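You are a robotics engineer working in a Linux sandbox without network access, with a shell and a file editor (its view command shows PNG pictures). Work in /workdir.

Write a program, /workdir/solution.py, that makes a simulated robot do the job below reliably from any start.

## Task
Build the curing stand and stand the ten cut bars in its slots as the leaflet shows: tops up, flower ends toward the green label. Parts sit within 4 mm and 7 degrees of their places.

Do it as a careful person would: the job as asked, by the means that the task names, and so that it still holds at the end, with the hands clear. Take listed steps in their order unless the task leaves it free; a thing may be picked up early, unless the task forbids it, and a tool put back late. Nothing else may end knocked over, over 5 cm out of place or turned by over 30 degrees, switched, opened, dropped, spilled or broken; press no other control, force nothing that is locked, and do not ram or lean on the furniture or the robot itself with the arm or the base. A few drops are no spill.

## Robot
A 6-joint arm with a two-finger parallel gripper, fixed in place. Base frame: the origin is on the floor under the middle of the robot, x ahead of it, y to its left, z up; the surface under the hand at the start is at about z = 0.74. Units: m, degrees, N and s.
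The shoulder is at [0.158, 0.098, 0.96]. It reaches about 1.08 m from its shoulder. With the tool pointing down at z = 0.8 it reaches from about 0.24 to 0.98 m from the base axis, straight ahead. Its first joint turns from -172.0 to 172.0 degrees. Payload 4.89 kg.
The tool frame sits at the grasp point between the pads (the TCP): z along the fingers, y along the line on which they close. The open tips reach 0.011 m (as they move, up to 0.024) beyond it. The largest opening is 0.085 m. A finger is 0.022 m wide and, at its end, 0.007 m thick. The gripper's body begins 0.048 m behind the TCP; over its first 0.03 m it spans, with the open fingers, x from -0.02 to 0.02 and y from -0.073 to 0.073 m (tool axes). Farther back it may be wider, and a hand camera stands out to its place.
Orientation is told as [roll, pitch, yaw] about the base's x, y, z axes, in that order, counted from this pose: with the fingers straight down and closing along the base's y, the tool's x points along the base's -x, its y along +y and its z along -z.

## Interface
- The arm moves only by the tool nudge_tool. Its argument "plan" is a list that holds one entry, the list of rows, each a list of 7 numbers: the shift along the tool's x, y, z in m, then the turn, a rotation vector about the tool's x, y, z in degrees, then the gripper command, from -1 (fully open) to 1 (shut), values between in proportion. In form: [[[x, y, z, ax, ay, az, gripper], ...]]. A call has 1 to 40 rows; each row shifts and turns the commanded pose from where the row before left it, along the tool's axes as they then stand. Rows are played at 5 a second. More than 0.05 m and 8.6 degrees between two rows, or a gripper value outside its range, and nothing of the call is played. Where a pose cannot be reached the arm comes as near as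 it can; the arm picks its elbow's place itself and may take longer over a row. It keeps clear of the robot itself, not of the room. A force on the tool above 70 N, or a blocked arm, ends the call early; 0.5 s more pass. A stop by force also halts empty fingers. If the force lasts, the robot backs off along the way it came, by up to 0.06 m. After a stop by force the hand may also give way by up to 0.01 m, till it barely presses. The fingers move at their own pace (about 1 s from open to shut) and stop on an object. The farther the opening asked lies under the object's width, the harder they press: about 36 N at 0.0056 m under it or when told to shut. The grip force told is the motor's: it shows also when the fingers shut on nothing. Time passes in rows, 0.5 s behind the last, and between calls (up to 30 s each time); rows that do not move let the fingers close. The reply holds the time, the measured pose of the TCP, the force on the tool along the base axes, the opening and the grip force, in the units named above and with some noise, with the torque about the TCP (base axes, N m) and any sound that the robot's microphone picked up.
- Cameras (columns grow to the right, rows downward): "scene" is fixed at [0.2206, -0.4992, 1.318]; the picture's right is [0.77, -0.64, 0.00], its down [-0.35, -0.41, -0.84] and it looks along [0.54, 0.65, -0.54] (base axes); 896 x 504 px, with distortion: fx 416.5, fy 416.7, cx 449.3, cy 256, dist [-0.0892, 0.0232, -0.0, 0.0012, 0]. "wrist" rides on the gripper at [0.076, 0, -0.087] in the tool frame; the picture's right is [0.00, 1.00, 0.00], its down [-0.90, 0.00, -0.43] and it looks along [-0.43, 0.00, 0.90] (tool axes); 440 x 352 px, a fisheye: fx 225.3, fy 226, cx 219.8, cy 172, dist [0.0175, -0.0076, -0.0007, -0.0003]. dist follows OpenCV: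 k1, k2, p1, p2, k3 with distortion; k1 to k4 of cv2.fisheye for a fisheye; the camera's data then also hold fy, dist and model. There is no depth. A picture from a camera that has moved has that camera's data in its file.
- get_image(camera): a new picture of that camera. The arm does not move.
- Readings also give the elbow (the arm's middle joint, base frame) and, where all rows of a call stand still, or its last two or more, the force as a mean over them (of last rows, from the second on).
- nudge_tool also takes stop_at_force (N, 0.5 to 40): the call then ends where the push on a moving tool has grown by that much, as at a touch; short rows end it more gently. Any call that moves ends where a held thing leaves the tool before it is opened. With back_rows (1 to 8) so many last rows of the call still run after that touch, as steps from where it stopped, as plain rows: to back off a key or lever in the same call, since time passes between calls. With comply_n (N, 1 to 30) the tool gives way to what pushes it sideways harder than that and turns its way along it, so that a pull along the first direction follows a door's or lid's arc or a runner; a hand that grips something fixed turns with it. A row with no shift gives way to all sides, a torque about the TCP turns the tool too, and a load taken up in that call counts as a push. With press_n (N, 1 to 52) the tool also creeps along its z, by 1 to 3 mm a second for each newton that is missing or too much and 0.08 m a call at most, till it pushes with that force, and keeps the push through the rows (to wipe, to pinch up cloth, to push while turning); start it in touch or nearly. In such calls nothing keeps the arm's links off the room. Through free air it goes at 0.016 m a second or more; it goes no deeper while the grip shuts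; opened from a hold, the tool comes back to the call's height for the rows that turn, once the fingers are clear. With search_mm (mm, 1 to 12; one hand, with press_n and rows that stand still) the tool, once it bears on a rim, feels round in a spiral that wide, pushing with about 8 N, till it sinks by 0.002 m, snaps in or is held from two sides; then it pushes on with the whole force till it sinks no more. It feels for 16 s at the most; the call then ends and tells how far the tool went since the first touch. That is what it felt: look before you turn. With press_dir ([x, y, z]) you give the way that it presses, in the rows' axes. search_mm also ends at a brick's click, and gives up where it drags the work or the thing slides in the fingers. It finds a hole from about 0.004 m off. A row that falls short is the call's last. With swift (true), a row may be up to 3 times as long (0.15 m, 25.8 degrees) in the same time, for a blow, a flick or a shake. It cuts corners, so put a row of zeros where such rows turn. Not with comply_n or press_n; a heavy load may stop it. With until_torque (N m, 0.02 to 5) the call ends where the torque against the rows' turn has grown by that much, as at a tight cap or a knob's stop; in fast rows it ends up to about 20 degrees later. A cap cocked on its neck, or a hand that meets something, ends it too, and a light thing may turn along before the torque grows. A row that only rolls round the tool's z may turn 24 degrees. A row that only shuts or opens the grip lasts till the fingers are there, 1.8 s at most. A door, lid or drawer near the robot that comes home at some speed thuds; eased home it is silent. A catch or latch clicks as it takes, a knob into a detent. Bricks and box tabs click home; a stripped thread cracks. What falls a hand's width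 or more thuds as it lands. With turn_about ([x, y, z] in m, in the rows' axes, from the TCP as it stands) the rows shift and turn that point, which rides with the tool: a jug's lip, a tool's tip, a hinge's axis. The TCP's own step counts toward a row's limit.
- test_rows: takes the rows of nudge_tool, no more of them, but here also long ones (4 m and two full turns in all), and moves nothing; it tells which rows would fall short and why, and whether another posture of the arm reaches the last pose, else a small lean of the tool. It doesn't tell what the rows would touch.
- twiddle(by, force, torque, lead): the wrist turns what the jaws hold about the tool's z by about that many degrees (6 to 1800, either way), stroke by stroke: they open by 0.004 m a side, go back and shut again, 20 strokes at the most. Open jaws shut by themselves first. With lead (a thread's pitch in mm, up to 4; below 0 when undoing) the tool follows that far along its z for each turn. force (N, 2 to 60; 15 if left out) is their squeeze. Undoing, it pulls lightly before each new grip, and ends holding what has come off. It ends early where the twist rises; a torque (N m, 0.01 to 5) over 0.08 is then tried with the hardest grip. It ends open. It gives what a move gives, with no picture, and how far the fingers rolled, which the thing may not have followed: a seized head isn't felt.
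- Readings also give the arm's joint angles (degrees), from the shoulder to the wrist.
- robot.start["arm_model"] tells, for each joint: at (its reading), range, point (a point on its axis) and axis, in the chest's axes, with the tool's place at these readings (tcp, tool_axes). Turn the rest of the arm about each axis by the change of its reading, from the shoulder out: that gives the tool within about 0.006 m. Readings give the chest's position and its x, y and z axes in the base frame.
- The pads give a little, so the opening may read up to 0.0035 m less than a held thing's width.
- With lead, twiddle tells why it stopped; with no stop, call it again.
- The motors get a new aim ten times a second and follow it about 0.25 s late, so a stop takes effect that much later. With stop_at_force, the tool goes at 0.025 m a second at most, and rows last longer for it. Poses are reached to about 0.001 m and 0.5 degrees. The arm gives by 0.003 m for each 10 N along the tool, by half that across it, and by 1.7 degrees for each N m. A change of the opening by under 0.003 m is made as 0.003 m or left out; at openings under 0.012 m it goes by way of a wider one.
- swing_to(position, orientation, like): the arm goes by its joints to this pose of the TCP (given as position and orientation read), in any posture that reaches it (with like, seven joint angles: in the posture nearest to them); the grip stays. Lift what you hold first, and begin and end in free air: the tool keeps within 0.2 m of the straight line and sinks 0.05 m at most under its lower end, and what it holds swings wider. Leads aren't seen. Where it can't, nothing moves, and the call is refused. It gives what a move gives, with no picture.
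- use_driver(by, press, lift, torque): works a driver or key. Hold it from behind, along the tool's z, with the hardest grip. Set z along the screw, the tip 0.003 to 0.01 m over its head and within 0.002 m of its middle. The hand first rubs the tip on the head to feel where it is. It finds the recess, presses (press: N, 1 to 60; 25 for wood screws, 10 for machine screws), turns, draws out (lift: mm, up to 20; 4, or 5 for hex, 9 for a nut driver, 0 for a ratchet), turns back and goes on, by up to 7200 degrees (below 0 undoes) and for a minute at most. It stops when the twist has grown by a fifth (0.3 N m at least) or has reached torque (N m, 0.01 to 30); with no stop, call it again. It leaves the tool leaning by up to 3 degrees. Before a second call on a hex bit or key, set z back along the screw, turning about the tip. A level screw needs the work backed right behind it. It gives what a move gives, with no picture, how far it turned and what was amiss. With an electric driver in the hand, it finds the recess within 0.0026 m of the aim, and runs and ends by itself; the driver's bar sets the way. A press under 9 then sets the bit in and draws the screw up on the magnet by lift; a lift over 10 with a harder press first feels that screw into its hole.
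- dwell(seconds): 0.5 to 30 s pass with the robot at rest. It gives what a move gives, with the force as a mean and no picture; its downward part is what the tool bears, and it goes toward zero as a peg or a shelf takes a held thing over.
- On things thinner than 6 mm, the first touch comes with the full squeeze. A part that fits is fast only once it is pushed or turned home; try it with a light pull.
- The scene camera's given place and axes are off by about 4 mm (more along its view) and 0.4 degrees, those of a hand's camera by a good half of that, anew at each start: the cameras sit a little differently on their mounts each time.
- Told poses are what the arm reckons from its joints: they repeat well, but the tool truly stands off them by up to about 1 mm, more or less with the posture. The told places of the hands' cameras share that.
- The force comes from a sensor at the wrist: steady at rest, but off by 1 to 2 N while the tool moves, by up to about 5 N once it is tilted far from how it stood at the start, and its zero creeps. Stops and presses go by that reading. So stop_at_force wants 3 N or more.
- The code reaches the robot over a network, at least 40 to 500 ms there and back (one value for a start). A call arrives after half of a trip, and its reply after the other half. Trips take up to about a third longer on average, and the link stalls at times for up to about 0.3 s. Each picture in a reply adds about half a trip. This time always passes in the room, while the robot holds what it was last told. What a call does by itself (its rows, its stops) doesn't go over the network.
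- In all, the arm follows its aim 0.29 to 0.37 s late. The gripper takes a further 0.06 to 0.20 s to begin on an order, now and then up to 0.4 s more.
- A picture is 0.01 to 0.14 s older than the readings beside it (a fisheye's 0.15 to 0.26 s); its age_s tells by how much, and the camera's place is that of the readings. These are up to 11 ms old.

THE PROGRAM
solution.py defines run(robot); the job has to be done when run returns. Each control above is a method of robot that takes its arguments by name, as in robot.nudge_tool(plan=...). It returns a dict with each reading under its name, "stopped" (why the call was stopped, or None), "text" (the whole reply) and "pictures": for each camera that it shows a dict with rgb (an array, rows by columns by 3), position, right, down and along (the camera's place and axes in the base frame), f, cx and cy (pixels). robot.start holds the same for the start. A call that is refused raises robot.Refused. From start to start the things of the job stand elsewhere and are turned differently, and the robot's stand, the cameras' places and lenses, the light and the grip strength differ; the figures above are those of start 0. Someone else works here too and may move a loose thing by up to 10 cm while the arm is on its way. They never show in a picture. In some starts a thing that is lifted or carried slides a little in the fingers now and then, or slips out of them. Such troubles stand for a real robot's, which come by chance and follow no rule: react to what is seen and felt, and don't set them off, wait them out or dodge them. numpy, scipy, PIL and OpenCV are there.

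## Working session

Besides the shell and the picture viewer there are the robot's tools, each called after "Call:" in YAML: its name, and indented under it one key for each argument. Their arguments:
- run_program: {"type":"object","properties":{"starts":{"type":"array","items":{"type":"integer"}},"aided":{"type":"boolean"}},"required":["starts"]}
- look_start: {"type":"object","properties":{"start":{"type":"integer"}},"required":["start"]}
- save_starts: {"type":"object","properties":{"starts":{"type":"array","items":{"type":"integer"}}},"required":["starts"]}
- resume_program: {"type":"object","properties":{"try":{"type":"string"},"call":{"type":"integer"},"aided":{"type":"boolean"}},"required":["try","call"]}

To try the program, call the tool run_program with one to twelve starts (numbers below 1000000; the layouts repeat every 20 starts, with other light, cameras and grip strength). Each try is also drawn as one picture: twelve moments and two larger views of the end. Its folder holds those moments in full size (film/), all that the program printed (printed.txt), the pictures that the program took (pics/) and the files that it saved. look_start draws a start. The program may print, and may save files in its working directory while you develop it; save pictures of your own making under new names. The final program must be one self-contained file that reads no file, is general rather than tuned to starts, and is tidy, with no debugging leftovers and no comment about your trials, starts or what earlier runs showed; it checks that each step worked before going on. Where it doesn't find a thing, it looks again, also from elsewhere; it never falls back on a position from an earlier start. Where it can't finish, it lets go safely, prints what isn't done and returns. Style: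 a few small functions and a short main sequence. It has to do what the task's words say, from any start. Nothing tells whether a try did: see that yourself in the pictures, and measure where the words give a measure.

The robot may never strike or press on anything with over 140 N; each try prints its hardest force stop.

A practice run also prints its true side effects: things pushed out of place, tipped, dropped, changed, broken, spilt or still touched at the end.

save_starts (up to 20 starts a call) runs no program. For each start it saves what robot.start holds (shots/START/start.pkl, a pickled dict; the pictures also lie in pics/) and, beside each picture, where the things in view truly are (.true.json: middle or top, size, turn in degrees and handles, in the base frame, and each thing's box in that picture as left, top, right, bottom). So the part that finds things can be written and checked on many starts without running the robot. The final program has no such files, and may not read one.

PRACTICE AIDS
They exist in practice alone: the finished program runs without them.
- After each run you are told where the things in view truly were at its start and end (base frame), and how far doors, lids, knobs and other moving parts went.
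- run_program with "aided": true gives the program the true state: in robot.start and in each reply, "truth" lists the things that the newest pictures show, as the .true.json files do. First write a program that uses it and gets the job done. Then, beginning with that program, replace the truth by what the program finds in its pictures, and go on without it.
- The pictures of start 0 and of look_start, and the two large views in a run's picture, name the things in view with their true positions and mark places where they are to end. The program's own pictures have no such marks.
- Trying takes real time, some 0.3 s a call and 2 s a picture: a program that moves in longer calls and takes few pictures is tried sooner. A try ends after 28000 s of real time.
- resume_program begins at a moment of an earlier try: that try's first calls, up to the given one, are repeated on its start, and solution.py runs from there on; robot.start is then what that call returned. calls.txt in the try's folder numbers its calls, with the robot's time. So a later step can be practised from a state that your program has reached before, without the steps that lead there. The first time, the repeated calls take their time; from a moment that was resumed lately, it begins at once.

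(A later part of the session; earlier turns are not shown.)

Call:
run_program:
  starts: [7]

```text
start 7: the program ran to its end; ended at 68 s after 39 calls; force stops 0; side effects: none; picture: runs/003_start7/film.png
truly, at the start (base frame, m): curing stand base middle [0.678, -0.045, 0.756], turned -91.0 degrees; upper deck middle [0.524, -0.039, 0.753], turned -90.0 degrees; cut soap bar middle [0.601, 0.378, 0.788], turned -101.0 degrees; cut soap bar middle [0.591, 0.329, 0.788], turned -101.0 degrees; cut soap bar middle [0.582, 0.28, 0.788], turned -101.0 degrees; cut soap bar middle [0.572, 0.231, 0.788], turned -101.0 degrees; cut soap bar middle [0.563, 0.182, 0.788], turned -101.0 degrees; stand post middle [0.696, 0.299, 0.815], turned -101.0 degrees; stand post middle [0.68, 0.22, 0.815], turned -101.0 degrees; cut soap bar middle [0.627, -0.246, 0.788], turned -96.0 degrees; cut soap bar middle [0.623, -0.296, 0.788], turned -96.0 degrees; cut soap bar middle [0.618, -0.346, 0.788], turned -96.0 degrees; cut soap bar middle [0.613, -0.396, 0.788], turned -96.0 degrees; cut soap bar middle [0.608, -0.445, 0.788], turned -96.0 degrees; stand post middle [0.729, -0.316, 0.815], turned -96.0 degrees; stand post middle [0.722, -0.396, 0.815], turned -96.0 degrees
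truly, at the end (base frame, m): curing stand base middle [0.678, -0.045, 0.756], turned -91.0 degrees; upper deck middle [0.524, -0.039, 0.753], turned -90.0 degrees; cut soap bar middle [0.601, 0.378, 0.788], turned -101.0 degrees; cut soap bar middle [0.591, 0.329, 0.788], turned -101.0 degrees; cut soap bar middle [0.582, 0.28, 0.788], turned -101.0 degrees; cut soap bar middle [0.572, 0.231, 0.788], turned -101.0 degrees; cut soap bar middle [0.563, 0.182, 0.788], turned -101.0 degrees; stand post middle [0.696, 0.299, 0.815], turned -101.0 degrees; stand post middle [0.68, 0.22, 0.815], turned -101.0 degrees; cut soap bar middle [0.627, -0.246, 0.788], turned -96.0 degrees; cut soap bar middle [0.623, -0.296, 0.788], turned -96.0 degrees; cut soap bar middle [0.618, -0.346, 0.788], turned -96.0 degrees; cut soap bar middle [0.613, -0.396, 0.788], turned -96.0 degrees; cut soap bar middle [0.608, -0.445, 0.788], turned -96.0 degrees; stand post middle [0.729, -0.316, 0.815], turned -96.0 degrees; stand post middle [0.722, -0.396, 0.815], turned -96.0 degrees
anded pose now lies on the row's line, as far along as the tool got
t: 54.3
position: [0.5507, 0.0238, 0.7896]
orientation: [0.0, 0.0, -1.0]
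contact_force: [0.1, -0.1, 1.0]
moment: [0.02, 0.01, 0.02]
grip_width: 0.0
finger_force: 17.0
joint angles: [-13.0, 21.1, 0.0, 124.8, 145.9, 90.0, -12.0]
elbow: [0.2109, -0.028, 1.356]
joints allow a turn about the tool's z of: [180.0, -160.0]
chest position: [-0.0, -0.0, 0.9602]
chest axes: [[1.0, 0.0, 0.0001], [0.0, 1.0, 0.0], [-0.0001, 0.0, 1.0]]
stopped in row 20: the force on the tool changed by as much as was asked; the commanded pose now lies on the row's line, as far along as the tool got
[0, 0, 0, 0, 0, 0, 1] 2 55.8 [0.5507, 0.0238, 0.7897] [0.0, 0.0, -1.0] 0.0 [0.1, -0.4, 0.3] [-0.15, -0.31, 0.81] None
[0, 0, 0, 0, 0, 0, 1] 5 57.8 [0.5508, 0.0237, 0.7895] [0.0, 0.0, -1.0] 0.0 [-1.9, 0.1, 10.6] [-1.69, 0.2, 9.4] None
t: 57.8
position: [0.5508, 0.0237, 0.7895]
orientation: [0.0, 0.0, -1.0]
contact_force: [-1.9, 0.1, 10.6]
mean force: [-1.69, 0.2, 9.4]
moment: [0.09, 0.13, 0.0]
grip_width: 0.0
finger_force: 10.9
joint angles: [-13.0, 21.1, 0.0, 124.8, 146.0, 90.0, -12.0]
elbow: [0.2112, -0.028, 1.356]
joints allow a turn about the tool's z of: [180.0, -160.0]
chest position: [-0.0001, -0.0, 0.9602]
chest axes: [[1.0, 0.0, 0.0002], [0.0, 1.0, 0.0], [-0.0002, 0.0, 1.0]]
[0, 0, 0, 0, 0, 0, 1] 2 59.3 [0.5508, 0.0237, 0.7895] [0.0, 0.0, -1.0] 0.0 [-2.0, 0.2, 10.7] [-1.94, 0.22, 10.66] None
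[0, 0, -0.01, 0, 0, 0, 1] 2 60.8 [0.5507, 0.0239, 0.806] [-0.1, 0.0, -1.0] 0.0 [0.2, -0.6, -0.6] None None
[0, 0, 0.001, 0, 0, 0, 1] 30 65.7 [0.5503, 0.0238, 0.7898] [0.0, 0.0, -1.0] 0.0 [0.1, -0.3, 0.5] None stopped in row 20: the force on the tool changed by as much as was asked; the commanded pose now lies on the row's line, as far along as the tool got
t: 65.7
position: [0.5503, 0.0238, 0.7898]
orientation: [0.0, 0.0, -1.0]
contact_force: [0.1, -0.3, 0.5]
moment: [0.05, 0.04, 0.03]
grip_width: 0.0
finger_force: 17.2
joint angles: [-13.0, 21.1, 0.0, 124.8, 145.9, 90.0, -12.0]
elbow: [0.2109, -0.0279, 1.3572]
joints allow a turn about the tool's z of: [180.0, -160.0]
chest position: [0.0001, -0.0, 0.9602]
chest axes: [[1.0, 0.0, 0.0001], [0.0, 1.0, 0.0], [-0.0001, 0.0, 1.0]]
stopped in row 20: the force on the tool changed by as much as was asked; the commanded pose now lies on the row's line, as far along as the tool got
[0, 0, -0.01, 0, 0, 0, 1] 4 67.5 [0.5501, 0.0237, 0.8293] [0.0, 0.0, -1.0] 0.0 [-0.2, -0.3, -0.7] None None
```

```bash
cd /workdir; cat runs/003*/printed.txt | grep -v -e chest -e elbow -e joint
```

```text
[0, 0, 0, 0, 0, 0, -1] 1 1.1 [0.5511, -0.2121, 1.0746] [0.0, 0.0, 0.0] 0.0851 [0.0, 0.0, 0.0] [-0.07, 0.1, 0.02] None
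[0, 0, 0, 0, 0, 0, -1] 1 2.3 [0.5511, -0.2121, 1.0746] [0.0, 0.0, 0.0] 0.0851 [-0.2, 0.2, 0.0] [-0.11, 0.11, 0.01] None
[0, 0, 0, 0, 0, 0, -1] 3 4.0 [0.5511, -0.2121, 1.0746] [0.0, 0.0, 0.0] 0.0851 [-0.1, 0.0, -0.1] [-0.12, 0.1, 0.01] None
[0, 0.03, 0.01, 0, 0, 0, -1] 8 6.7 [0.5509, 0.0284, 0.9945] [-0.2, 0.0, 0.0] 0.0851 [0.1, -0.7, 0.1] None None
[0, 0, 0, 0, 0, 0, -1] 1 7.9 [0.5512, 0.0282, 0.9946] [0.0, 0.0, 0.0] 0.0851 [-0.4, -0.6, 0.0] [-0.19, -0.74, 0.0] None
[0, 0, 0, 0, 0, 0, -1] 1 9.2 [0.5512, 0.0281, 0.9945] [0.0, 0.0, 0.0] 0.0851 [-0.2, -0.8, -0.1] [-0.19, -0.78, -0.03] None
[0, 0, 0, 0, 0, 0, -1] 3 10.9 [0.5512, 0.0281, 0.9945] [0.0, 0.0, 0.0] 0.0851 [-0.2, -0.8, 0.0] [-0.18, -0.75, -0.02] None
t: 13.8
position: [0.5512, 0.0281, 0.9945]
orientation: [0.0, 0.0, 0.0]
contact_force: [-0.2, -0.5, 0.2]
mean force: [-0.21, -0.74, 0.01]
moment: [0.08, -0.04, 0.0]
grip_width: 0.0851
finger_force: 0.2
[0, 0.0005, 0, 0, 0, 0, -1] 1 15.1 [0.5512, 0.0281, 0.9946] [0.0, 0.0, 0.0] 0.0851 [-0.4, -0.6, -0.1] None None
[0, 0.0005, 0, 0, 0, 0, -1] 1 16.4 [0.5511, 0.0292, 0.9946] [-0.1, 0.0, 0.0] 0.0851 [-0.1, -0.7, 0.2] None None
[0, 0.0005, 0, 0, 0, 0, -1] 1 17.8 [0.5511, 0.0291, 0.9946] [0.0, 0.0, 0.0] 0.0851 [-0.1, -0.8, 0.0] None None
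[0, 0.0005, 0, 0, 0, 0, -1] 1 19.0 [0.5512, 0.0301, 0.9945] [-0.1, 0.0, 0.0] 0.0851 [-0.2, -0.7, 0.1] None None
[0.0002, 0, 0, 0, 0, 0, -1] 1 20.3 [0.5512, 0.0301, 0.9944] [0.0, 0.0, 0.0] 0.0851 [-0.1, -0.5, 0.1] None None
[0.0002, 0, 0, 0, 0, 0, -1] 1 21.5 [0.5502, 0.0303, 0.9946] [0.0, 0.0, 0.0] 0.0851 [-0.2, -0.7, -0.1] None None
[0.0002, 0, 0, 0, 0, 0, -1] 1 22.8 [0.5502, 0.0303, 0.9945] [0.0, 0.0, 0.0] 0.0851 [-0.3, -0.7, 0.1] None None
[0.0002, 0, 0, 0, 0, 0, -1] 1 24.1 [0.5502, 0.0303, 0.9946] [0.0, 0.0, 0.0] 0.0851 [-0.2, -0.6, 0.2] None None
[0, -0.002, 0, 0, 0, 0, -1] 1 25.5 [0.5499, 0.0283, 0.9944] [0.0, 0.0, 0.0] 0.0851 [-0.1, 0.0, 0.2] None None
[0, -0.002, 0, 0, 0, 0, -1] 1 26.8 [0.5498, 0.0261, 0.9945] [0.0, 0.0, 0.0] 0.0851 [-0.2, 0.1, 0.3] None None
[0, -0.002, 0, 0, 0, 0, -1] 1 28.0 [0.5505, 0.0238, 0.9944] [0.0, 0.0, 0.0] 0.0851 [0.0, 0.2, 0.0] None None
[0, 0, 0, 0, 0, 0.3, -1] 1 29.3 [0.5505, 0.0239, 0.9945] [0.0, 0.0, 0.0] 0.0851 [-0.3, 0.3, 0.1] None None
[0, 0, 0, 0, 0, 0.3, -1] 1 30.6 [0.5505, 0.0239, 0.9944] [0.0, 0.0, -0.6] 0.0851 [0.0, 0.2, 0.2] None None
[0, 0, 0, 0, 0, 0.3, -1] 1 31.9 [0.5505, 0.0239, 0.9945] [0.0, 0.0, -1.0] 0.0851 [-0.2, 0.2, 0.2] None None
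[0, 0, 0.005, 0, 0, 0, -1] 1 33.1 [0.5506, 0.0242, 0.9892] [0.0, 0.0, -1.0] 0.0851 [0.1, -0.2, 0.6] None None
[0, 0, 0.005, 0, 0, 0, -1] 1 34.4 [0.5505, 0.0241, 0.9845] [0.0, 0.0, -1.0] 0.0851 [0.0, 0.1, 0.7] None None
[0, 0, 0.005, 0, 0, 0, -1] 1 35.7 [0.5507, 0.0241, 0.9794] [0.0, 0.0, -1.0] 0.0851 [0.2, -0.2, 0.5] None None
[0, 0, 0.005, 0, 0, 0, -1] 4 37.5 [0.5507, 0.0241, 0.959] [0.0, 0.0, -1.0] 0.0851 [0.1, -0.4, 0.4] None None
[0, 0, 0.005, 0, 0, 0, -1] 4 39.5 [0.5499, 0.0242, 0.9394] [0.0, 0.0, -1.0] 0.0851 [-0.3, -0.2, 0.5] None None
[0, 0, 0.005, 0, 0, 0, -1] 4 41.3 [0.5501, 0.0242, 0.9197] [0.0, 0.0, -1.0] 0.0851 [0.2, -0.4, 0.6] None None
[0, 0, 0.005, 0, 0, 0, -1] 4 43.2 [0.5503, 0.024, 0.8996] [0.0, 0.0, -1.0] 0.0851 [0.1, -0.2, 0.3] None None
[0, 0, 0.005, 0, 0, 0, -1] 4 45.0 [0.5502, 0.0241, 0.879] [0.0, 0.0, -1.0] 0.0851 [0.1, 0.1, 0.3] None None
[0, 0, 0.005, 0, 0, 0, -1] 4 46.9 [0.5502, 0.024, 0.8591] [0.0, 0.0, -1.0] 0.0851 [0.3, -0.2, 0.7] None None
[0, 0, 0, 0, 0, 0, 1] 1 49.4 [0.5502, 0.024, 0.8592] [0.0, 0.0, -1.0] 0.0 [0.0, -0.4, 0.5] [0.18, -0.37, 0.6] None
[0, 0, 0.004, 0, 0, 0, 1] 30 54.3 [0.5507, 0.0238, 0.7896] [0.0, 0.0, -1.0] 0.0 [0.1, -0.1, 1.0] None stopped in row 20: the force on the tool changed by as much as was asked; the commanded pose now lies on the row's line, as far along as the tool got
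t: 54.3
position: [0.5507, 0.0238, 0.7896]
orientation: [0.0, 0.0, -1.0]
contact_force: [0.1, -0.1, 1.0]
moment: [0.02, 0.01, 0.02]
grip_width: 0.0
finger_force: 17.0
stopped in row 20: the force on the tool changed by as much as was asked; the commanded pose now lies on the row's line, as far along as the tool got
[0, 0, 0, 0, 0, 0, 1] 2 55.8 [0.5507, 0.0238, 0.7897] [0.0, 0.0, -1.0] 0.0 [0.1, -0.4, 0.3] [-0.15, -0.31, 0.81] None
[0, 0, 0, 0, 0, 0, 1] 5 57.8 [0.5508, 0.0237, 0.7895] [0.0, 0.0, -1.0] 0.0 [-1.9, 0.1, 10.6] [-1.69, 0.2, 9.4] None
t: 57.8
position: [0.5508, 0.0237, 0.7895]
orientation: [0.0, 0.0, -1.0]
contact_force: [-1.9, 0.1, 10.6]
mean force: [-1.69, 0.2, 9.4]
moment: [0.09, 0.13, 0.0]
grip_width: 0.0
finger_force: 10.9
[0, 0, 0, 0, 0, 0, 1] 2 59.3 [0.5508, 0.0237, 0.7895] [0.0, 0.0, -1.0] 0.0 [-2.0, 0.2, 10.7] [-1.94, 0.22, 10.66] None
[0, 0, -0.01, 0, 0, 0, 1] 2 60.8 [0.5507, 0.0239, 0.806] [-0.1, 0.0, -1.0] 0.0 [0.2, -0.6, -0.6] None None
[0, 0, 0.001, 0, 0, 0, 1] 30 65.7 [0.5503, 0.0238, 0.7898] [0.0, 0.0, -1.0] 0.0 [0.1, -0.3, 0.5] None stopped in row 20: the force on the tool changed by as much as was asked; the commanded pose now lies on the row's line, as far along as the tool got
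t: 65.7
position: [0.5503, 0.0238, 0.7898]
orientation: [0.0, 0.0, -1.0]
contact_force: [0.1, -0.3, 0.5]
moment: [0.05, 0.04, 0.03]
grip_width: 0.0
finger_force: 17.2
stopped in row 20: the force on the tool changed by as much as was asked; the commanded pose now lies on the row's line, as far along as the tool got
[0, 0, -0.01, 0, 0, 0, 1] 4 67.5 [0.5501, 0.0237, 0.8293] [0.0, 0.0, -1.0] 0.0 [-0.2, -0.3, -0.7] None None
```

```bash
cd /workdir; cat > solution.py <<'EOF'
import numpy as np, pickle
from scipy.spatial.transform import Rotation as Rot
UP=np.array([0,0,1.])
def flat(a): return np.array([np.cos(np.radians(a)),np.sin(np.radians(a)),0])
def hand(yaw,lean=0): return Rot.from_euler('yz',[-lean,yaw],degrees=True).as_matrix()@np.diag([-1.,1,-1])
class Arm:
    def __init__(s,robot):
        s.robot=robot; s.r=robot.start; s.p,s.R=s.measured(); s.w=.085; s.log=[]
    def measured(s):
        return np.array(s.r['position']),Rot.from_euler('xyz',s.r['orientation'],degrees=True).as_matrix()@hand(0)
    def go(s,*poses,step=.04,**opt):
        rows=[];p0,R0=s.p,s.R;g=1-2*s.w/.085; start=p0
        for p,R in poses:
            rv=Rot.from_matrix(R0.T@R).as_rotvec()
            n=int(max(np.linalg.norm(p-p0)/step,np.degrees(np.linalg.norm(rv))/8.4))+1
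            for i in range(n):
                Ri=R0@Rot.from_rotvec(rv*i/n).as_matrix()
                rows.append([*map(float,Ri.T@(p-p0)/n),*map(float,np.degrees(rv/n)),g])
            p0,R0=p,R
        if not opt: rows.append([0]*6+[g])
        for i in range(0,len(rows),40):
            s.r=s.robot.nudge_tool(plan=[rows[i:i+40]],**opt)
            extra={k:v for k,v in s.r.items() if k not in KNOWN}
            if extra: print('   extra',extra)
            if s.r['stopped']: break
        p,R=s.measured()
        if s.r['stopped']:
            if not opt or 'asked' not in s.r['stopped']: print('   STOP',s.r['t'],s.r['stopped'])
            s.p,s.R=p,(R0 if opt else R)
            if 'asked' not in s.r['stopped']: raise Lost()
        elif opt: s.p,s.R=p0,R0
        else:
            if np.linalg.norm(p-p0)>.005: print('   SHORT',p,p0,s.r['joint angles'])
            k=1 if np.linalg.norm(p-p0)>.0015 else .5
            s.p=p0+k*(p-p0); rv=Rot.from_matrix(R0.T@R).as_rotvec(); s.R=R0@Rot.from_rotvec(rv*(1 if np.linalg.norm(rv)>.015 else .5)).as_matrix()
        return s.r['stopped']
    def grip(s,w):
        s.w=w; s.r=s.robot.nudge_tool(plan=[[[0]*6+[1-2*w/.085]]])
class Lost(Exception): pass
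KNOWN={'stopped','text','t','position','orientation','contact_force','moment','grip_width','finger_force','joint angles','elbow','chest position','chest axes','truth','pictures','mean force',"joints allow a turn about the tool's z of"}
def run(robot):
    a=Arm(robot); shots=[]
    def things(n): return [t for t in a.r['truth'] if n in t['name']]
    def near(n,p): return min(things(n),key=lambda t:np.linalg.norm(np.array(t['centre'])-p))
    def say(tag,n,pic=False):
        p,R=a.measured(); t=near(n,p)
        print(f"{tag:8s} t={a.r['t']} p={a.r['position']} w={a.r['grip_width']} ff={a.r['finger_force']} F={a.r['contact_force']} j6={a.r['joint angles'][6]} | {t['centre']} {t['yaw']} {t['tilt']} inhand={np.round(R.T@(t['centre']-p)*1000,1)}")
        if pic:
            q=robot.get_image(camera='wrist'); shots.append(dict(tag=tag,pic=dict(q['pictures']['wrist']),truth=q['truth'],p=p,R=R,w=a.r['grip_width']))
    def hover(p,z): return np.array([p[0],p[1],z])
    def bar(c,k,target,zf):
        t=near('soap',c); yaw=t['yaw']+90; f=flat(yaw); R=hand(yaw,45); d=R[:,2]
        g=np.array(t['centre'])-f*.023+UP*.039+d*.0105
        a.w=.04; H=max(.96,zf+.17)
        a.go((hover(a.p,max(H,a.p[2])),a.R),(hover(g-d*.06,H),R),(g-d*.06,R))
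        t=near('soap',c); yaw=t['yaw']+90; f=flat(yaw); R=hand(yaw,45); d=R[:,2]
        if np.linalg.norm(t['centre']-c)>.003: print('   MOVED',c,t)
        g=np.array(t['centre'])-f*.023+UP*.039+d*.0105
        a.go((g-d*.05,R)); say('pre1','soap',k==0)
        a.go((g,R),step=.005,stop_at_force=5); a.grip(0); say('grip1','soap',k==0)
        a.go((g+UP*.11,R)); say('lift1','soap',k==0)
        j6=a.r['joint angles'][6]; sg=-1 if j6>0 else 1
        yaw2=yaw+(0 if abs(j6)>14 else sg*(14-abs(j6))/1.4)
        f2=flat(yaw2); R2=hand(yaw2,45)@np.diag([-1,-1,1.])
        c2=np.array(t['centre'])-f*.01; c2[2]=.749
        g2=c2+UP*.061-f2*.039+R2[:,2]*.0105
        mid=R@Rot.from_euler('z',sg*90,degrees=True).as_matrix()
        a.go((a.p,mid),(hover(g2,a.p[2]),R2),(g2+UP*.012,R2)); say('turned','soap',k==0)
        a.go((g2-UP*.005,R2),step=.002,stop_at_force=4); say('down1','soap')
        a.grip(.04); say('open1','soap')
        R3=hand(yaw2+180)
        a.go((g2-R2[:,2]*.045,R2),(c2+UP*.115,R3)); say('pre2','soap',k==0)
        t=near('soap',c2); g=hover(t['centre'],.749+.042+.0225)
        a.go((hover(g,a.p[2]-.01),R3)); a.go((g,R3),step=.005,stop_at_force=5); a.grip(0); say('grip2','soap',k==0)
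        B=things(target)[0]; by=(B['yaw']+180)%180-90; s=np.array(B['centre'])+flat(by+90)*.045*(k-2)
        R4=hand(by)
        a.go((hover(g,H),R3),(hover((g+s)/2,H),hand(by-sg*90)),(hover(s,H),R4),(hover(s,zf+.0645+.09),R4)); say('over','soap',k in(0,1))
        B=things(target)[0]; by=(B['yaw']+180)%180-90; s=np.array(B['centre'])+flat(by+90)*.045*(k-2); R4=hand(by)
        p,R=a.measured(); t=near('soap',p); off=(t['centre']-p)@R[:,0]
        if abs(off)>.0015: s=s-R[:,0]*off
        a.go((hover(s,zf+.0645+.022),R4),step=.02); say('low','soap',k in (0,1))
        a.go((hover(s,zf+.0645-.005),R4),step=.002,stop_at_force=8); say('in','soap')
        a.grip(.032); a.go((a.p+UP*.06,R4),step=.02); say('placed','soap',k==4); print('  ',things(target)[0])
    def post(c,su,sv):
        B=things('base')[0]; by=B['yaw']+90; R=hand(by); a.w=.04
        a.go((hover(a.p,max(.96,a.p[2])),a.R),(hover(c,.96),R),(hover(c,.92),R)); say('pre','post',True)
        t=near('post',c)
        if np.linalg.norm(t['centre']-c)>.003: print('   MOVED',c,t)
        c=np.array(t['centre']); a.go((hover(c,.91),R))
        a.go((hover(c,.858),R),step=.005,stop_at_force=5); a.grip(0); say('grip','post',True)
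        a.go((hover(c,.865),R),step=.005); say('pull','post')
        h=np.array(B['centre'])+flat(by+90)*.128*su+flat(by)*.042*sv
        a.go((hover(c,.89),R),(hover(c,1.01),R),(hover(h,1.01),R),(hover(h,.875),R)); say('over','post',True)
        a.go((hover(h,.845),R),step=.002,stop_at_force=6); say('touch','post')
        a.r=robot.nudge_tool(plan=[[[0]*6+[1]]*8],press_n=25,**({'search_mm':5} if a.p[2]>.863 else {})); print('  ',a.r['stopped'],{k:v for k,v in a.r.items() if k not in KNOWN}); say('press','post')
        a.p=a.measured()[0]-UP*.0003*a.r['contact_force'][2]
        a.go((a.measured()[0],R)); a.grip(.03); a.go((hover(h,.93),R),step=.02); say('placed','post',True); print('  ',things('base')[0])
    def deck():
        D=things('deck')[0]; a.w=.078
        a.go((hover(a.p,.96),a.R),(hover(D['centre'],.96),hand(D['yaw']+90)),(hover(D['centre'],.83),hand(D['yaw']+90)))
        c=np.array(D['centre']); D=things('deck')[0]; R=hand(D['yaw']+90)
        if np.linalg.norm(D['centre']-c)>.003: print('   MOVED',c,D)
        a.go((hover(D['centre'],.80),R)); say('pre','deck',True)
        a.go((hover(D['centre'],.76),R),step=.003,stop_at_force=4); say('touch','deck')
        a.go((a.p+UP*.005,R)); a.grip(0); say('grip','deck',True)
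        B=things('base')[0]; R2=hand(B['yaw']+90); dz=a.p[2]-.74
        a.go((hover(a.p,.90+dz),R),(hover(B['centre'],.90+dz),R2),(hover(B['centre'],.878+dz),R2),step=.025); say('over','deck',True)
        a.go((hover(B['centre'],.845+dz),R2),step=.002,stop_at_force=8); say('touch','deck')
        a.r=robot.nudge_tool(plan=[[[0]*6+[1]]*8],press_n=25); print('  ',a.r['stopped'],{k:v for k,v in a.r.items() if k not in KNOWN}); say('press','deck')
        a.p=a.measured()[0]-UP*.0003*a.r['contact_force'][2]
        a.go((a.measured()[0],R2)); a.grip(.075); a.go((a.p+UP*.1,R2)); say('placed','deck',True)
    bars=[np.array(t['centre']) for t in things('soap')]; posts=[np.array(t['centre']) for t in things('post')]
    def attempt(f,*x):
        print('==',f.__name__,x)
        try: f(*x)
        except Lost:
            print('LOST',a.r['text'][:300].replace('\n','; ')); a.r=robot.dwell(seconds=2); n={'bar':'soap'}.get(f.__name__,f.__name__)
            for t in things(n): print('   ',t)
            say('lost',n,True); robot.get_image(camera='scene'); a.grip(.04)
            j6=a.r['joint angles'][6]
            a.go((hover(a.p,1.05),a.R),(hover(a.p,1.05),a.R@Rot.from_euler('z',-j6/2,degrees=True).as_matrix()),(hover(a.p,1.05),hand(0)))
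    try:
        for k,c in enumerate(bars[5:][::-1]): attempt(bar,c,k,'base',.758)
        for c,su,sv in zip(posts,(1,1,-1,-1),(1,-1,1,-1)): attempt(post,c,su,sv)
        attempt(deck)
        for k,c in enumerate(bars[:5]): attempt(bar,c,k,'deck',things('deck')[0]['foot_top_z'][1]-.014)
    finally:
        pickle.dump(shots,open('shots.pkl','wb')); print('\n'*3+'.'*2000)
EOF
```

```text
(no output)
```

Call:
run_program:
  starts: [8]
  aided: true

```text
start 8: the program ran to its end; ended at 586 s after 267 calls; force stops 0; side effects: none; picture: runs/004_start8/film.png
truly, at the start (base frame, m): curing stand base middle [0.632, 0.026, 0.756], turned -90.0 degrees; upper deck middle [0.478, 0.025, 0.753], turned -90.0 degrees; cut soap bar middle [0.54, 0.449, 0.788], turned -96.0 degrees; cut soap bar middle [0.534, 0.399, 0.788], turned -96.0 degrees; cut soap bar middle [0.529, 0.349, 0.788], turned -96.0 degrees; cut soap bar middle [0.523, 0.3, 0.788], turned -96.0 degrees; cut soap bar middle [0.517, 0.25, 0.788], turned -96.0 degrees; stand post middle [0.64, 0.377, 0.815], turned -96.0 degrees; stand post middle [0.632, 0.297, 0.815], turned -96.0 degrees; cut soap bar middle [0.581, -0.191, 0.788], turned -100.0 degrees; cut soap bar middle [0.572, -0.24, 0.788], turned -100.0 degrees; cut soap bar middle [0.563, -0.289, 0.788], turned -100.0 degrees; cut soap bar middle [0.554, -0.338, 0.788], turned -100.0 degrees; cut soap bar middle [0.545, -0.388, 0.788], turned -100.0 degrees; stand post middle [0.676, -0.269, 0.815], turned -100.0 degrees; stand post middle [0.662, -0.348, 0.815], turned -100.0 degrees
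truly, at the end (base frame, m): curing stand base middle [0.633, 0.026, 0.756], turned -90.0 degrees; upper deck middle [0.634, 0.027, 0.871], turned -90.0 degrees; cut soap bar middle [0.634, -0.063, 0.908], turned -90.0 degrees; cut soap bar middle [0.523, 0.4, 0.787], turned 83.0 degrees; cut soap bar middle [0.515, 0.347, 0.787], turned 84.0 degrees; cut soap bar middle [0.634, 0.072, 0.908], turned -90.0 degrees; cut soap bar middle [0.634, 0.117, 0.908], turned -90.0 degrees; stand post middle [0.676, 0.154, 0.808], turned -96.0 degrees; stand post middle [0.591, 0.154, 0.808], turned -97.0 degrees; cut soap bar middle [0.633, 0.116, 0.796], turned -90.0 degrees; cut soap bar middle [0.633, 0.072, 0.796], turned -90.0 degrees; cut soap bar middle [0.633, 0.026, 0.796], turned -90.0 degrees; cut soap bar middle [0.635, -0.02, 0.796], turned -90.0 degrees; cut soap bar middle [0.634, -0.064, 0.796], turned -90.0 degrees; stand post middle [0.676, -0.102, 0.808], turned -100.0 degrees; stand post middle [0.591, -0.102, 0.808], turned -101.0 degrees
ed pose now lies on the row's line, as far along as the tool got"}
in       t=583.0 p=[0.6346, 0.1169, 0.9348] w=0.0248 ff=42.7 F=[-0.4, 0.4, 1.0] j6=-1.7 | [0.634, 0.117, 0.908] -90.0 0 inhand=[ 0.6  0.1 26.8]
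placed   t=585.9 p=[0.6339, 0.1171, 0.9944] w=0.032 ff=0.1 F=[-0.3, 0.5, 0.1] j6=-1.7 | [0.634, 0.117, 0.908] -90.0 0 inhand=[-0.3 -0.1 86.4]
   {'name': 'upper deck', 'centre': [0.634, 0.027, 0.871], 'size': [0.28, 0.11, 0.026], 'yaw': -90.0, 'tilt': 0, 'foot_top_z': [0.858, 0.884]}



................................................................................................................................................................................................................................................................................................................................................................................................................................................................................................................................................................................................................................................................................................................................................................................................................................................................................................................................................................................................................................................................................................................................................................................................................................................................................................................................................................................................................................................................................................................................................................................................................................................................................................................................................................................................................................................................................................................................................................................................................................................................................
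```

```bash
cd /workdir; f=runs/004*/printed.txt; head -30 $f | cut -c1-220; echo ...; awk '/== post/{c++} c==1' $f | cut -c1-220; awk '/== deck/{c=1} c{print; if(++n>22) exit}' $f | cut -c1-220; grep -e STOP -e MOVED -e LOST -e SHORT -e extra $f | cut -c1-250
```

```text
== bar (array([ 0.545, -0.388,  0.788]), 0, 'base', 0.758)
pre1     t=6.8 p=[0.4953, -0.3794, 0.8549] w=0.0405 ff=0.0 F=[-0.3, -1.3, -0.5] j6=-51.2 | [0.545, -0.388, 0.788] -100.0 90 inhand=[11.6  0.2 83. ]
grip1    t=11.6 p=[0.5302, -0.3858, 0.8201] w=0.0248 ff=42.5 F=[-0.3, -1.4, -0.5] j6=-46.8 | [0.545, -0.388, 0.788] -100.0 90 inhand=[12.1  0.5 33.3]
lift1    t=13.5 p=[0.53, -0.3853, 0.9301] w=0.0248 ff=42.4 F=[-0.2, -1.5, -2.3] j6=-46.8 | [0.544, -0.388, 0.898] -100.0 90 inhand=[12.6 -0.2 32.8]
turned   t=19.8 p=[0.5044, -0.3809, 0.8144] w=0.0248 ff=42.7 F=[-0.3, -1.3, -2.1] j6=129.9 | [0.536, -0.386, 0.8] 80.0 0 inhand=[12.3 -0.5 32.9]
   extra {'stopped in row 9': "the force on the tool changed by as much as was asked; the commanded pose now lies on the row's line, as far along as the tool got"}
down1    t=22.6 p=[0.5044, -0.3814, 0.8019] w=0.0248 ff=42.3 F=[-0.1, -1.1, -0.6] j6=129.9 | [0.536, -0.387, 0.787] 80.0 0 inhand=[12.   0.  33.3]
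open1    t=24.1 p=[0.5044, -0.3814, 0.8019] w=0.04 ff=0.0 F=[-0.3, -1.2, -0.8] j6=129.9 | [0.536, -0.387, 0.787] 80.0 0 inhand=[12.   0.  33.3]
pre2     t=26.7 p=[0.5352, -0.3862, 0.8641] w=0.04 ff=0.0 F=[0.0, 0.4, -0.4] j6=138.3 | [0.536, -0.387, 0.787] 80.0 0 inhand=[ 0.9  0.9 77.1]
grip2    t=32.6 p=[0.5362, -0.3867, 0.8138] w=0.0248 ff=42.4 F=[-0.1, -0.3, 0.1] j6=138.5 | [0.536, -0.387, 0.787] 80.0 0 inhand=[-0.1  0.2 26.8]
over     t=39.7 p=[0.6309, -0.0632, 0.9111] w=0.0248 ff=43.0 F=[-0.2, 0.6, -1.2] j6=-19.7 | [0.631, -0.063, 0.885] -90.0 0 inhand=[-0.1  0.2 26.1]
low      t=41.8 p=[0.6328, -0.0643, 0.8449] w=0.0248 ff=42.4 F=[0.2, 0.2, -1.4] j6=-19.7 | [0.633, -0.064, 0.818] -90.0 0 inhand=[-0.2  0.3 26.9]
   extra {'stopped in row 14': "the force on the tool changed by as much as was asked; the commanded pose now lies on the row's line, as far along as the tool got"}
in       t=45.8 p=[0.6327, -0.0639, 0.8227] w=0.0248 ff=42.6 F=[0.2, 0.7, 0.4] j6=-19.8 | [0.633, -0.064, 0.796] -90.0 0 inhand=[-0.2 -0.1 26.7]
placed   t=49.0 p=[0.6324, -0.0642, 0.8825] w=0.032 ff=0.0 F=[0.2, 0.1, -0.4] j6=-19.6 | [0.633, -0.064, 0.796] -90.0 0 inhand=[-0.8  0.7 86.5]
   {'name': 'curing stand base', 'centre': [0.633, 0.026, 0.756], 'size': [0.28, 0.11, 0.032], 'yaw': -90.0, 'tilt': 0, 'foot_top_z': [0.74, 0.772]}
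== bar (array([ 0.554, -0.338,  0.788]), 1, 'base', 0.758)
pre1     t=53.9 p=[0.5046, -0.3296, 0.8546] w=0.04 ff=0.0 F=[-0.1, -1.1, -0.9] j6=-46.9 | [0.554, -0.338, 0.788] -100.0 90 inhand=[11.8  0.4 82.5]
grip1    t=58.2 p=[0.5387, -0.3358, 0.8199] w=0.0248 ff=42.7 F=[-0.6, -1.4, -0.7] j6=-42.5 | [0.554, -0.338, 0.788] -100.0 90 inhand=[11.7  0.5 33.5]
lift1    t=59.9 p=[0.5386, -0.3356, 0.9298] w=0.0248 ff=42.6 F=[-0.3, -1.6, -2.4] j6=-42.6 | [0.553, -0.338, 0.898] -100.0 90 inhand=[12.2  0.2 32.8]
turned   t=65.9 p=[0.5131, -0.3311, 0.814] w=0.0248 ff=42.3 F=[-0.1, -1.3, -2.4] j6=134.4 | [0.544, -0.336, 0.799] 80.0 0 inhand=[11.5 -0.7 32.7]
   extra {'stopped in row 9': "the force on the tool changed by as much as was asked; the commanded pose now lies on the row's line, as far along as the tool got"}
down1    t=68.6 p=[0.5136, -0.3311, 0.8025] w=0.0248 ff=42.6 F=[0.2, -1.9, -0.2] j6=134.4 | [0.545, -0.337, 0.787] 80.0 0 inhand=[11.6  0.2 33.6]
open1    t=70.0 p=[0.5136, -0.3311, 0.8025] w=0.04 ff=0.1 F=[-0.2, -1.5, -0.9] j6=134.4 | [0.545, -0.337, 0.787] 80.0 0 inhand=[11.6  0.2 33.6]
pre2     t=72.7 p=[0.5441, -0.3355, 0.8633] w=0.04 ff=0.1 F=[0.0, 0.0, -0.1] j6=141.9 | [0.545, -0.337, 0.787] 80.0 0 inhand=[ 1.3  1.5 76.3]
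grip2    t=78.4 p=[0.5453, -0.3377, 0.8133] w=0.0248 ff=43.0 F=[0.3, 0.1, 0.1] j6=142.3 | [0.545, -0.337, 0.787] 80.0 0 inhand=[-0.4 -0.6 26.3]
over     t=85.2 p=[0.6334, -0.0194, 0.9121] w=0.0248 ff=42.7 F=[0.3, 0.2, -0.9] j6=-15.1 | [0.634, -0.02, 0.886] -90.0 0 inhand=[-0.6 -0.6 26.1]
low      t=87.3 p=[0.6334, -0.0191, 0.8445] w=0.0248 ff=42.8 F=[0.2, -0.4, -1.1] j6=-15.5 | [0.634, -0.019, 0.818] -90.0 0 inhand=[-0.6  0.1 26.5]
   extra {'stopped in row 14': "the force on the tool changed by as much as was asked; the commanded pose now lies on the row's line, as far along as the tool got"}
in       t=91.3 p=[0.6341, -0.0196, 0.8224] w=0.0248 ff=43.1 F=[-0.2, 0.2, 0.5] j6=-15.6 | [0.634, -0.02, 0.796] -90.0 0 inhand=[ 0.1 -0.4 26.4]
...
== post (array([0.64 , 0.377, 0.815]), 1, 1)
pre      t=233.2 p=[0.6395, 0.377, 0.9206] w=0.04 ff=0.0 F=[0.2, 0.7, 0.2] j6=21.6 | [0.64, 0.377, 0.815] -96.0 0 inhand=[ -0.3  -0.2 105.6]
grip     t=239.4 p=[0.6396, 0.3772, 0.8584] w=0.0161 ff=42.7 F=[0.7, 0.6, 0.5] j6=22.1 | [0.64, 0.377, 0.815] -96.0 0 inhand=[-0.4 -0.2 43.4]
pull     t=241.2 p=[0.6396, 0.377, 0.8654] w=0.0161 ff=43.0 F=[0.2, 1.0, 0.3] j6=22.1 | [0.64, 0.377, 0.822] -96.0 0 inhand=[-0.4  0.  43.4]
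over     t=245.2 p=[0.6744, 0.1538, 0.8748] w=0.0161 ff=42.9 F=[0.3, 0.9, 0.7] j6=2.1 | [0.675, 0.154, 0.831] -96.0 0 inhand=[-0.8  0.3 43.8]
   extra {'stopped in row 15': "the force on the tool changed by as much as was asked; the commanded pose now lies on the row's line, as far along as the tool got"}
touch    t=249.2 p=[0.6751, 0.1542, 0.8517] w=0.0161 ff=43.0 F=[0.5, 0.8, 1.1] j6=1.6 | [0.676, 0.154, 0.808] -96.0 0 inhand=[-1.1 -0.1 43.7]
   None {}
press    t=251.6 p=[0.6759, 0.154, 0.8516] w=0.0161 ff=43.0 F=[-2.3, 0.8, 26.5] j6=1.6 | [0.676, 0.154, 0.808] -96.0 1 inhand=[ 0.1 -0.  43.6]
placed   t=256.4 p=[0.6746, 0.1536, 0.9266] w=0.0304 ff=0.0 F=[0.2, 0.6, 0.1] j6=1.9 | [0.676, 0.154, 0.808] -96.0 0 inhand=[ -2.2  -0.2 118.6]
   {'name': 'curing stand base', 'centre': [0.633, 0.026, 0.756], 'size': [0.28, 0.11, 0.032], 'yaw': -90.0, 'tilt': 0, 'foot_top_z': [0.74, 0.772]}
== deck ()
pre      t=340.7 p=[0.478, 0.0243, 0.7997] w=0.0784 ff=0.0 F=[0.5, 0.8, 0.8] j6=-15.2 | [0.478, 0.025, 0.753] -90.0 0 inhand=[ 0.   0.6 46.7]
   extra {'stopped in row 14': "the force on the tool changed by as much as was asked; the commanded pose now lies on the row's line, as far along as the tool got"}
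touch    t=344.6 p=[0.4783, 0.0246, 0.7654] w=0.0784 ff=0.5 F=[0.0, 0.4, 1.3] j6=-15.1 | [0.478, 0.025, 0.753] -90.0 0 inhand=[ 0.3  0.4 12.4]
grip     t=348.3 p=[0.4782, 0.0245, 0.7708] w=0.0633 ff=42.5 F=[0.2, 0.1, 0.2] j6=-15.3 | [0.479, 0.025, 0.753] -90.0 0 inhand=[-0.8  0.5 17.8]
over     t=352.6 p=[0.6329, 0.0265, 0.9082] w=0.0633 ff=42.1 F=[0.5, 0.2, -2.0] j6=-10.8 | [0.633, 0.026, 0.89] -90.0 0 inhand=[-0.1 -0.4 18.2]
   extra {'stopped in row 14': "the force on the tool changed by as much as was asked; the commanded pose now lies on the row's line, as far along as the tool got"}
touch    t=356.2 p=[0.6333, 0.0264, 0.8888] w=0.0633 ff=41.9 F=[0.4, 0.1, -0.9] j6=-10.9 | [0.634, 0.026, 0.871] -90.0 0 inhand=[-0.7 -0.4 17.8]
   None {}
press    t=358.7 p=[0.6335, 0.0264, 0.8886] w=0.0633 ff=41.5 F=[-1.1, 0.6, 23.0] j6=-11.0 | [0.634, 0.026, 0.871] -90.0 0 inhand=[-0.4 -0.4 17.6]
placed   t=363.2 p=[0.6332, 0.0268, 0.9854] w=0.0757 ff=0.0 F=[0.1, 0.1, 0.6] j6=-10.8 | [0.634, 0.027, 0.871] -90.0 0 inhand=[ -1.2   0.8 114.4]
== bar (array([0.54 , 0.449, 0.788]), 0, 'deck', 0.87)
pre1     t=369.6 p=[0.4892, 0.4537, 0.8544] w=0.0396 ff=0.1 F=[-0.1, -1.3, 0.1] j6=43.2 | [0.54, 0.449, 0.788] -96.0 90 inhand=[10.6  0.6 83.1]
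grip1    t=374.4 p=[0.524, 0.4499, 0.8191] w=0.0248 ff=42.8 F=[0.5, -1.7, 0.4] j6=40.0 | [0.54, 0.448, 0.788] -96.0 90 inhand=[10.7 -0.  33.3]
lift1    t=376.2 p=[0.5243, 0.4503, 0.9288] w=0.0248 ff=43.0 F=[0.0, -1.2, -2.0] j6=40.0 | [0.54, 0.448, 0.898] -96.0 90 inhand=[10.7 -0.5 33. ]
turned   t=382.5 p=[0.4977, 0.453, 0.815] w=0.0248 ff=42.8 F=[0.4, -1.2, -1.3] j6=-137.7 | [0.529, 0.45, 0.799] 84.0 0 inhand=[11.  -0.2 33.5]
   extra {'stopped in row 9': "the force on the tool changed by as much as was asked; the commanded pose now lies on the row's line, as far along as the tool got"}
down1    t=385.4 p=[0.4978, 0.453, 0.8033] w=0.0248 ff=42.9 F=[0.5, -1.2, 0.1] j6=-137.8 | [0.529, 0.449, 0.787] 84.0 0 inhand=[10.7  0.7 33.8]
open1    t=387.1 p=[0.4978, 0.453, 0.8033] w=0.04 ff=0.1 F=[0.3, -1.4, -0.6] j6=-137.8 | [0.529, 0.449, 0.787] 84.0 0 inhand=[10.7  0.7 33.8]
pre2     t=389.8 p=[0.5299, 0.4504, 0.8642] w=0.04 ff=0.0 F=[0.5, 0.3, 0.0] j6=-142.4 | [0.529, 0.449, 0.787] 84.0 0 inhand=[-0.6  1.6 77.2]
grip2    t=395.6 p=[0.5291, 0.4494, 0.813] w=0.0248 ff=43.0 F=[-0.1, 0.1, 1.7] j6=-141.9 | [0.529, 0.449, 0.787] 84.0 0 inhand=[-0.1  0.5 26. ]
over     t=402.6 p=[0.6336, -0.0625, 1.0263] w=0.0248 ff=43.0 F=[0.2, 0.0, -0.8] j6=-19.4 | [0.634, -0.063, 1.0] -90.0 0 inhand=[-0.4 -0.3 26.3]
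low      t=404.8 p=[0.6344, -0.0626, 0.9568] w=0.0248 ff=43.3 F=[0.3, 0.3, -0.6] j6=-19.6 | [0.634, -0.062, 0.931] -90.0 0 inhand=[ 0.5  0.6 25.8]
   extra {'stopped in row 9': "the force on the tool changed by as much as was asked; the commanded pose now lies on the row's line, as far along as the tool got"}
   extra {'stopped in row 14': "the force on the tool changed by as much as was asked; the commanded pose now lies on the row's line, as far along as the tool got"}
   extra {'stopped in row 9': "the force on the tool changed by as much as was asked; the commanded pose now lies on the row's line, as far along as the tool got"}
   extra {'stopped in row 14': "the force on the tool changed by as much as was asked; the commanded pose now lies on the row's line, as far along as the tool got"}
   extra {'stopped in row 9': "the force on the tool changed by as much as was asked; the commanded pose now lies on the row's line, as far along as the tool got"}
   extra {'stopped in row 14': "the force on the tool changed by as much as was asked; the commanded pose now lies on the row's line, as far along as the tool got"}
   extra {'stopped in row 9': "the force on the tool changed by as much as was asked; the commanded pose now lies on the row's line, as far along as the tool got"}
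   extra {'stopped in row 14': "the force on the tool changed by as much as was asked; the commanded pose now lies on the row's line, as far along as the tool got"}
   extra {'stopped in row 9': "the force on the tool changed by as much as was asked; the commanded pose now lies on the row's line, as far along as the tool got"}
   extra {'stopped in row 14': "the force on the tool changed by as much as was asked; the commanded pose now lies on the row's line, as far along as the tool got"}
   extra {'stopped in row 15': "the force on the tool changed by as much as was asked; the commanded pose now lies on the row's line, as far along as the tool got"}
   extra {'stopped in row 15': "the force on the tool changed by as much as was asked; the commanded pose now lies on the row's line, as far along as the tool got"}
   extra {'stopped in row 16': "the force on the tool changed by as much as was asked; the commanded pose now lies on the row's line, as far along as the tool got"}
   extra {'stopped in row 14': "the force on the tool changed by as much as was asked; the commanded pose now lies on the row's line, as far along as the tool got"}
   extra {'stopped in row 14': "the force on the tool changed by as much as was asked; the commanded pose now lies on the row's line, as far along as the tool got"}
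   extra {'stopped in row 14': "the force on the tool changed by as much as was asked; the commanded pose now lies on the row's line, as far along as the tool got"}
   extra {'stopped in row 9': "the force on the tool changed by as much as was asked; the commanded pose now lies on the row's line, as far along as the tool got"}
   extra {'stopped in row 14': "the force on the tool changed by as much as was asked; the commanded pose now lies on the row's line, as far along as the tool got"}
   extra {'stopped in row 9': "the force on the tool changed by as much as was asked; the commanded pose now lies on the row's line, as far along as the tool got"}
   extra {'stopped in row 4': 'the held thing left the tool; the commanded pose is now the measured one'}
   STOP 443.8 stopped in row 4: the held thing left the tool; the commanded pose is now the measured one
LOST t: 443.8; position: [0.5243, 0.3995, 0.9604]; orientation: [-0.4, 0.3, 173.9]; contact_force: [0.5, 0.1, 0.2]; moment: [-0.02, 0.08, -0.01]; grip_width: 0.0; finger_force: 34.8; joint angles: [28.0, 18.9, 0.0, 95.2, 114.7, 89.8, -145.9]; elbow: 
   extra {'stopped in row 9': "the force on the tool changed by as much as was asked; the commanded pose now lies on the row's line, as far along as the tool got"}
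   extra {'stopped in row 4': 'the held thing left the tool; the commanded pose is now the measured one'}
   STOP 485.5 stopped in row 4: the held thing left the tool; the commanded pose is now the measured one
LOST t: 485.5; position: [0.5192, 0.3501, 0.9604]; orientation: [-0.2, 0.2, 174.1]; contact_force: [0.0, 0.0, 0.0]; moment: [-0.01, 0.0, -0.03]; grip_width: 0.0; finger_force: 34.5; joint angles: [23.9, 14.6, 0.0, 101.0, 115.9, 90.0, -150.3]; elbow: 
   extra {'stopped in row 9': "the force on the tool changed by as much as was asked; the commanded pose now lies on the row's line, as far along as the tool got"}
   extra {'stopped in row 14': "the force on the tool changed by as much as was asked; the commanded pose now lies on the row's line, as far along as the tool got"}
   extra {'stopped in row 9': "the force on the tool changed by as much as was asked; the commanded pose now lies on the row's line, as far along as the tool got"}
   extra {'stopped in row 14': "the force on the tool changed by as much as was asked; the commanded pose now lies on the row's line, as far along as the tool got"}
```

```bash
cd /workdir; f=runs/004*/printed.txt; grep -B4 STOP $f | cut -c1-200 | grep -v extra
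python3 - <<'EOF'
s=open('solution.py').read()
s=s.replace("UP=np.array([0,0,1.])","UP=np.array([0,0,1.])\nimport builtins\ndef print(*a):\n    with open('log.txt','a') as f: builtins.print(*a,file=f)\nTRACE=[]")
s=s.replace("if k not in KNOWN}\n            if extra","if k not in KNOWN and 'stopped' not in k}; TRACE.append({k:v for k,v in s.r.items() if k!='pictures'})\n            if extra")
s=s.replace("; print('\\n'*3+'.'*2000)","; pickle.dump(TRACE,open('trace.pkl','wb'))")
s=s.replace("        if pic:\n","        if pic and (tag in ('lost','over','pre2','pre1','pre')):\n")
open('solution.py','w').write(s)
EOF
cp solution.py aided1.py
```

```text
open1    t=434.1 p=[0.4928, 0.4035, 0.8033] w=0.04 ff=0.0 F=[0.1, -1.4, -0.6] j6=-141.2 | [0.524, 0.4, 0.787] 84.0 0 inhand=[10.6  0.1 33.8]
pre2     t=436.7 p=[0.5248, 0.4002, 0.8643] w=0.04 ff=0.1 F=[0.1, 0.0, 0.3] j6=-145.8 | [0.524, 0.4, 0.787] 84.0 0 inhand=[-0.6  0.3 77.3]
grip2    t=442.3 p=[0.5245, 0.3999, 0.8133] w=0.0248 ff=43.1 F=[-0.1, 0.0, 0.7] j6=-145.9 | [0.524, 0.4, 0.787] 84.0 0 inhand=[-0.6  0.1 26.3]
   STOP 443.8 stopped in row 4: the held thing left the tool; the commanded pose is now the measured one
--
open1    t=475.7 p=[0.488, 0.3534, 0.8018] w=0.04 ff=0.1 F=[0.0, -1.4, -0.6] j6=-145.7 | [0.519, 0.35, 0.787] 84.0 0 inhand=[11.5  0.1 32.6]
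pre2     t=478.4 p=[0.5183, 0.3503, 0.8644] w=0.04 ff=0.2 F=[-0.1, 0.1, 0.0] j6=-150.2 | [0.519, 0.35, 0.787] 84.0 0 inhand=[ 0.9  0.1 77.4]
grip2    t=483.9 p=[0.5192, 0.3501, 0.814] w=0.0248 ff=42.4 F=[-0.1, 0.3, 0.1] j6=-150.3 | [0.519, 0.35, 0.787] 84.0 0 inhand=[-0.3  0.2 27. ]
   STOP 485.5 stopped in row 4: the held thing left the tool; the commanded pose is now the measured one
```

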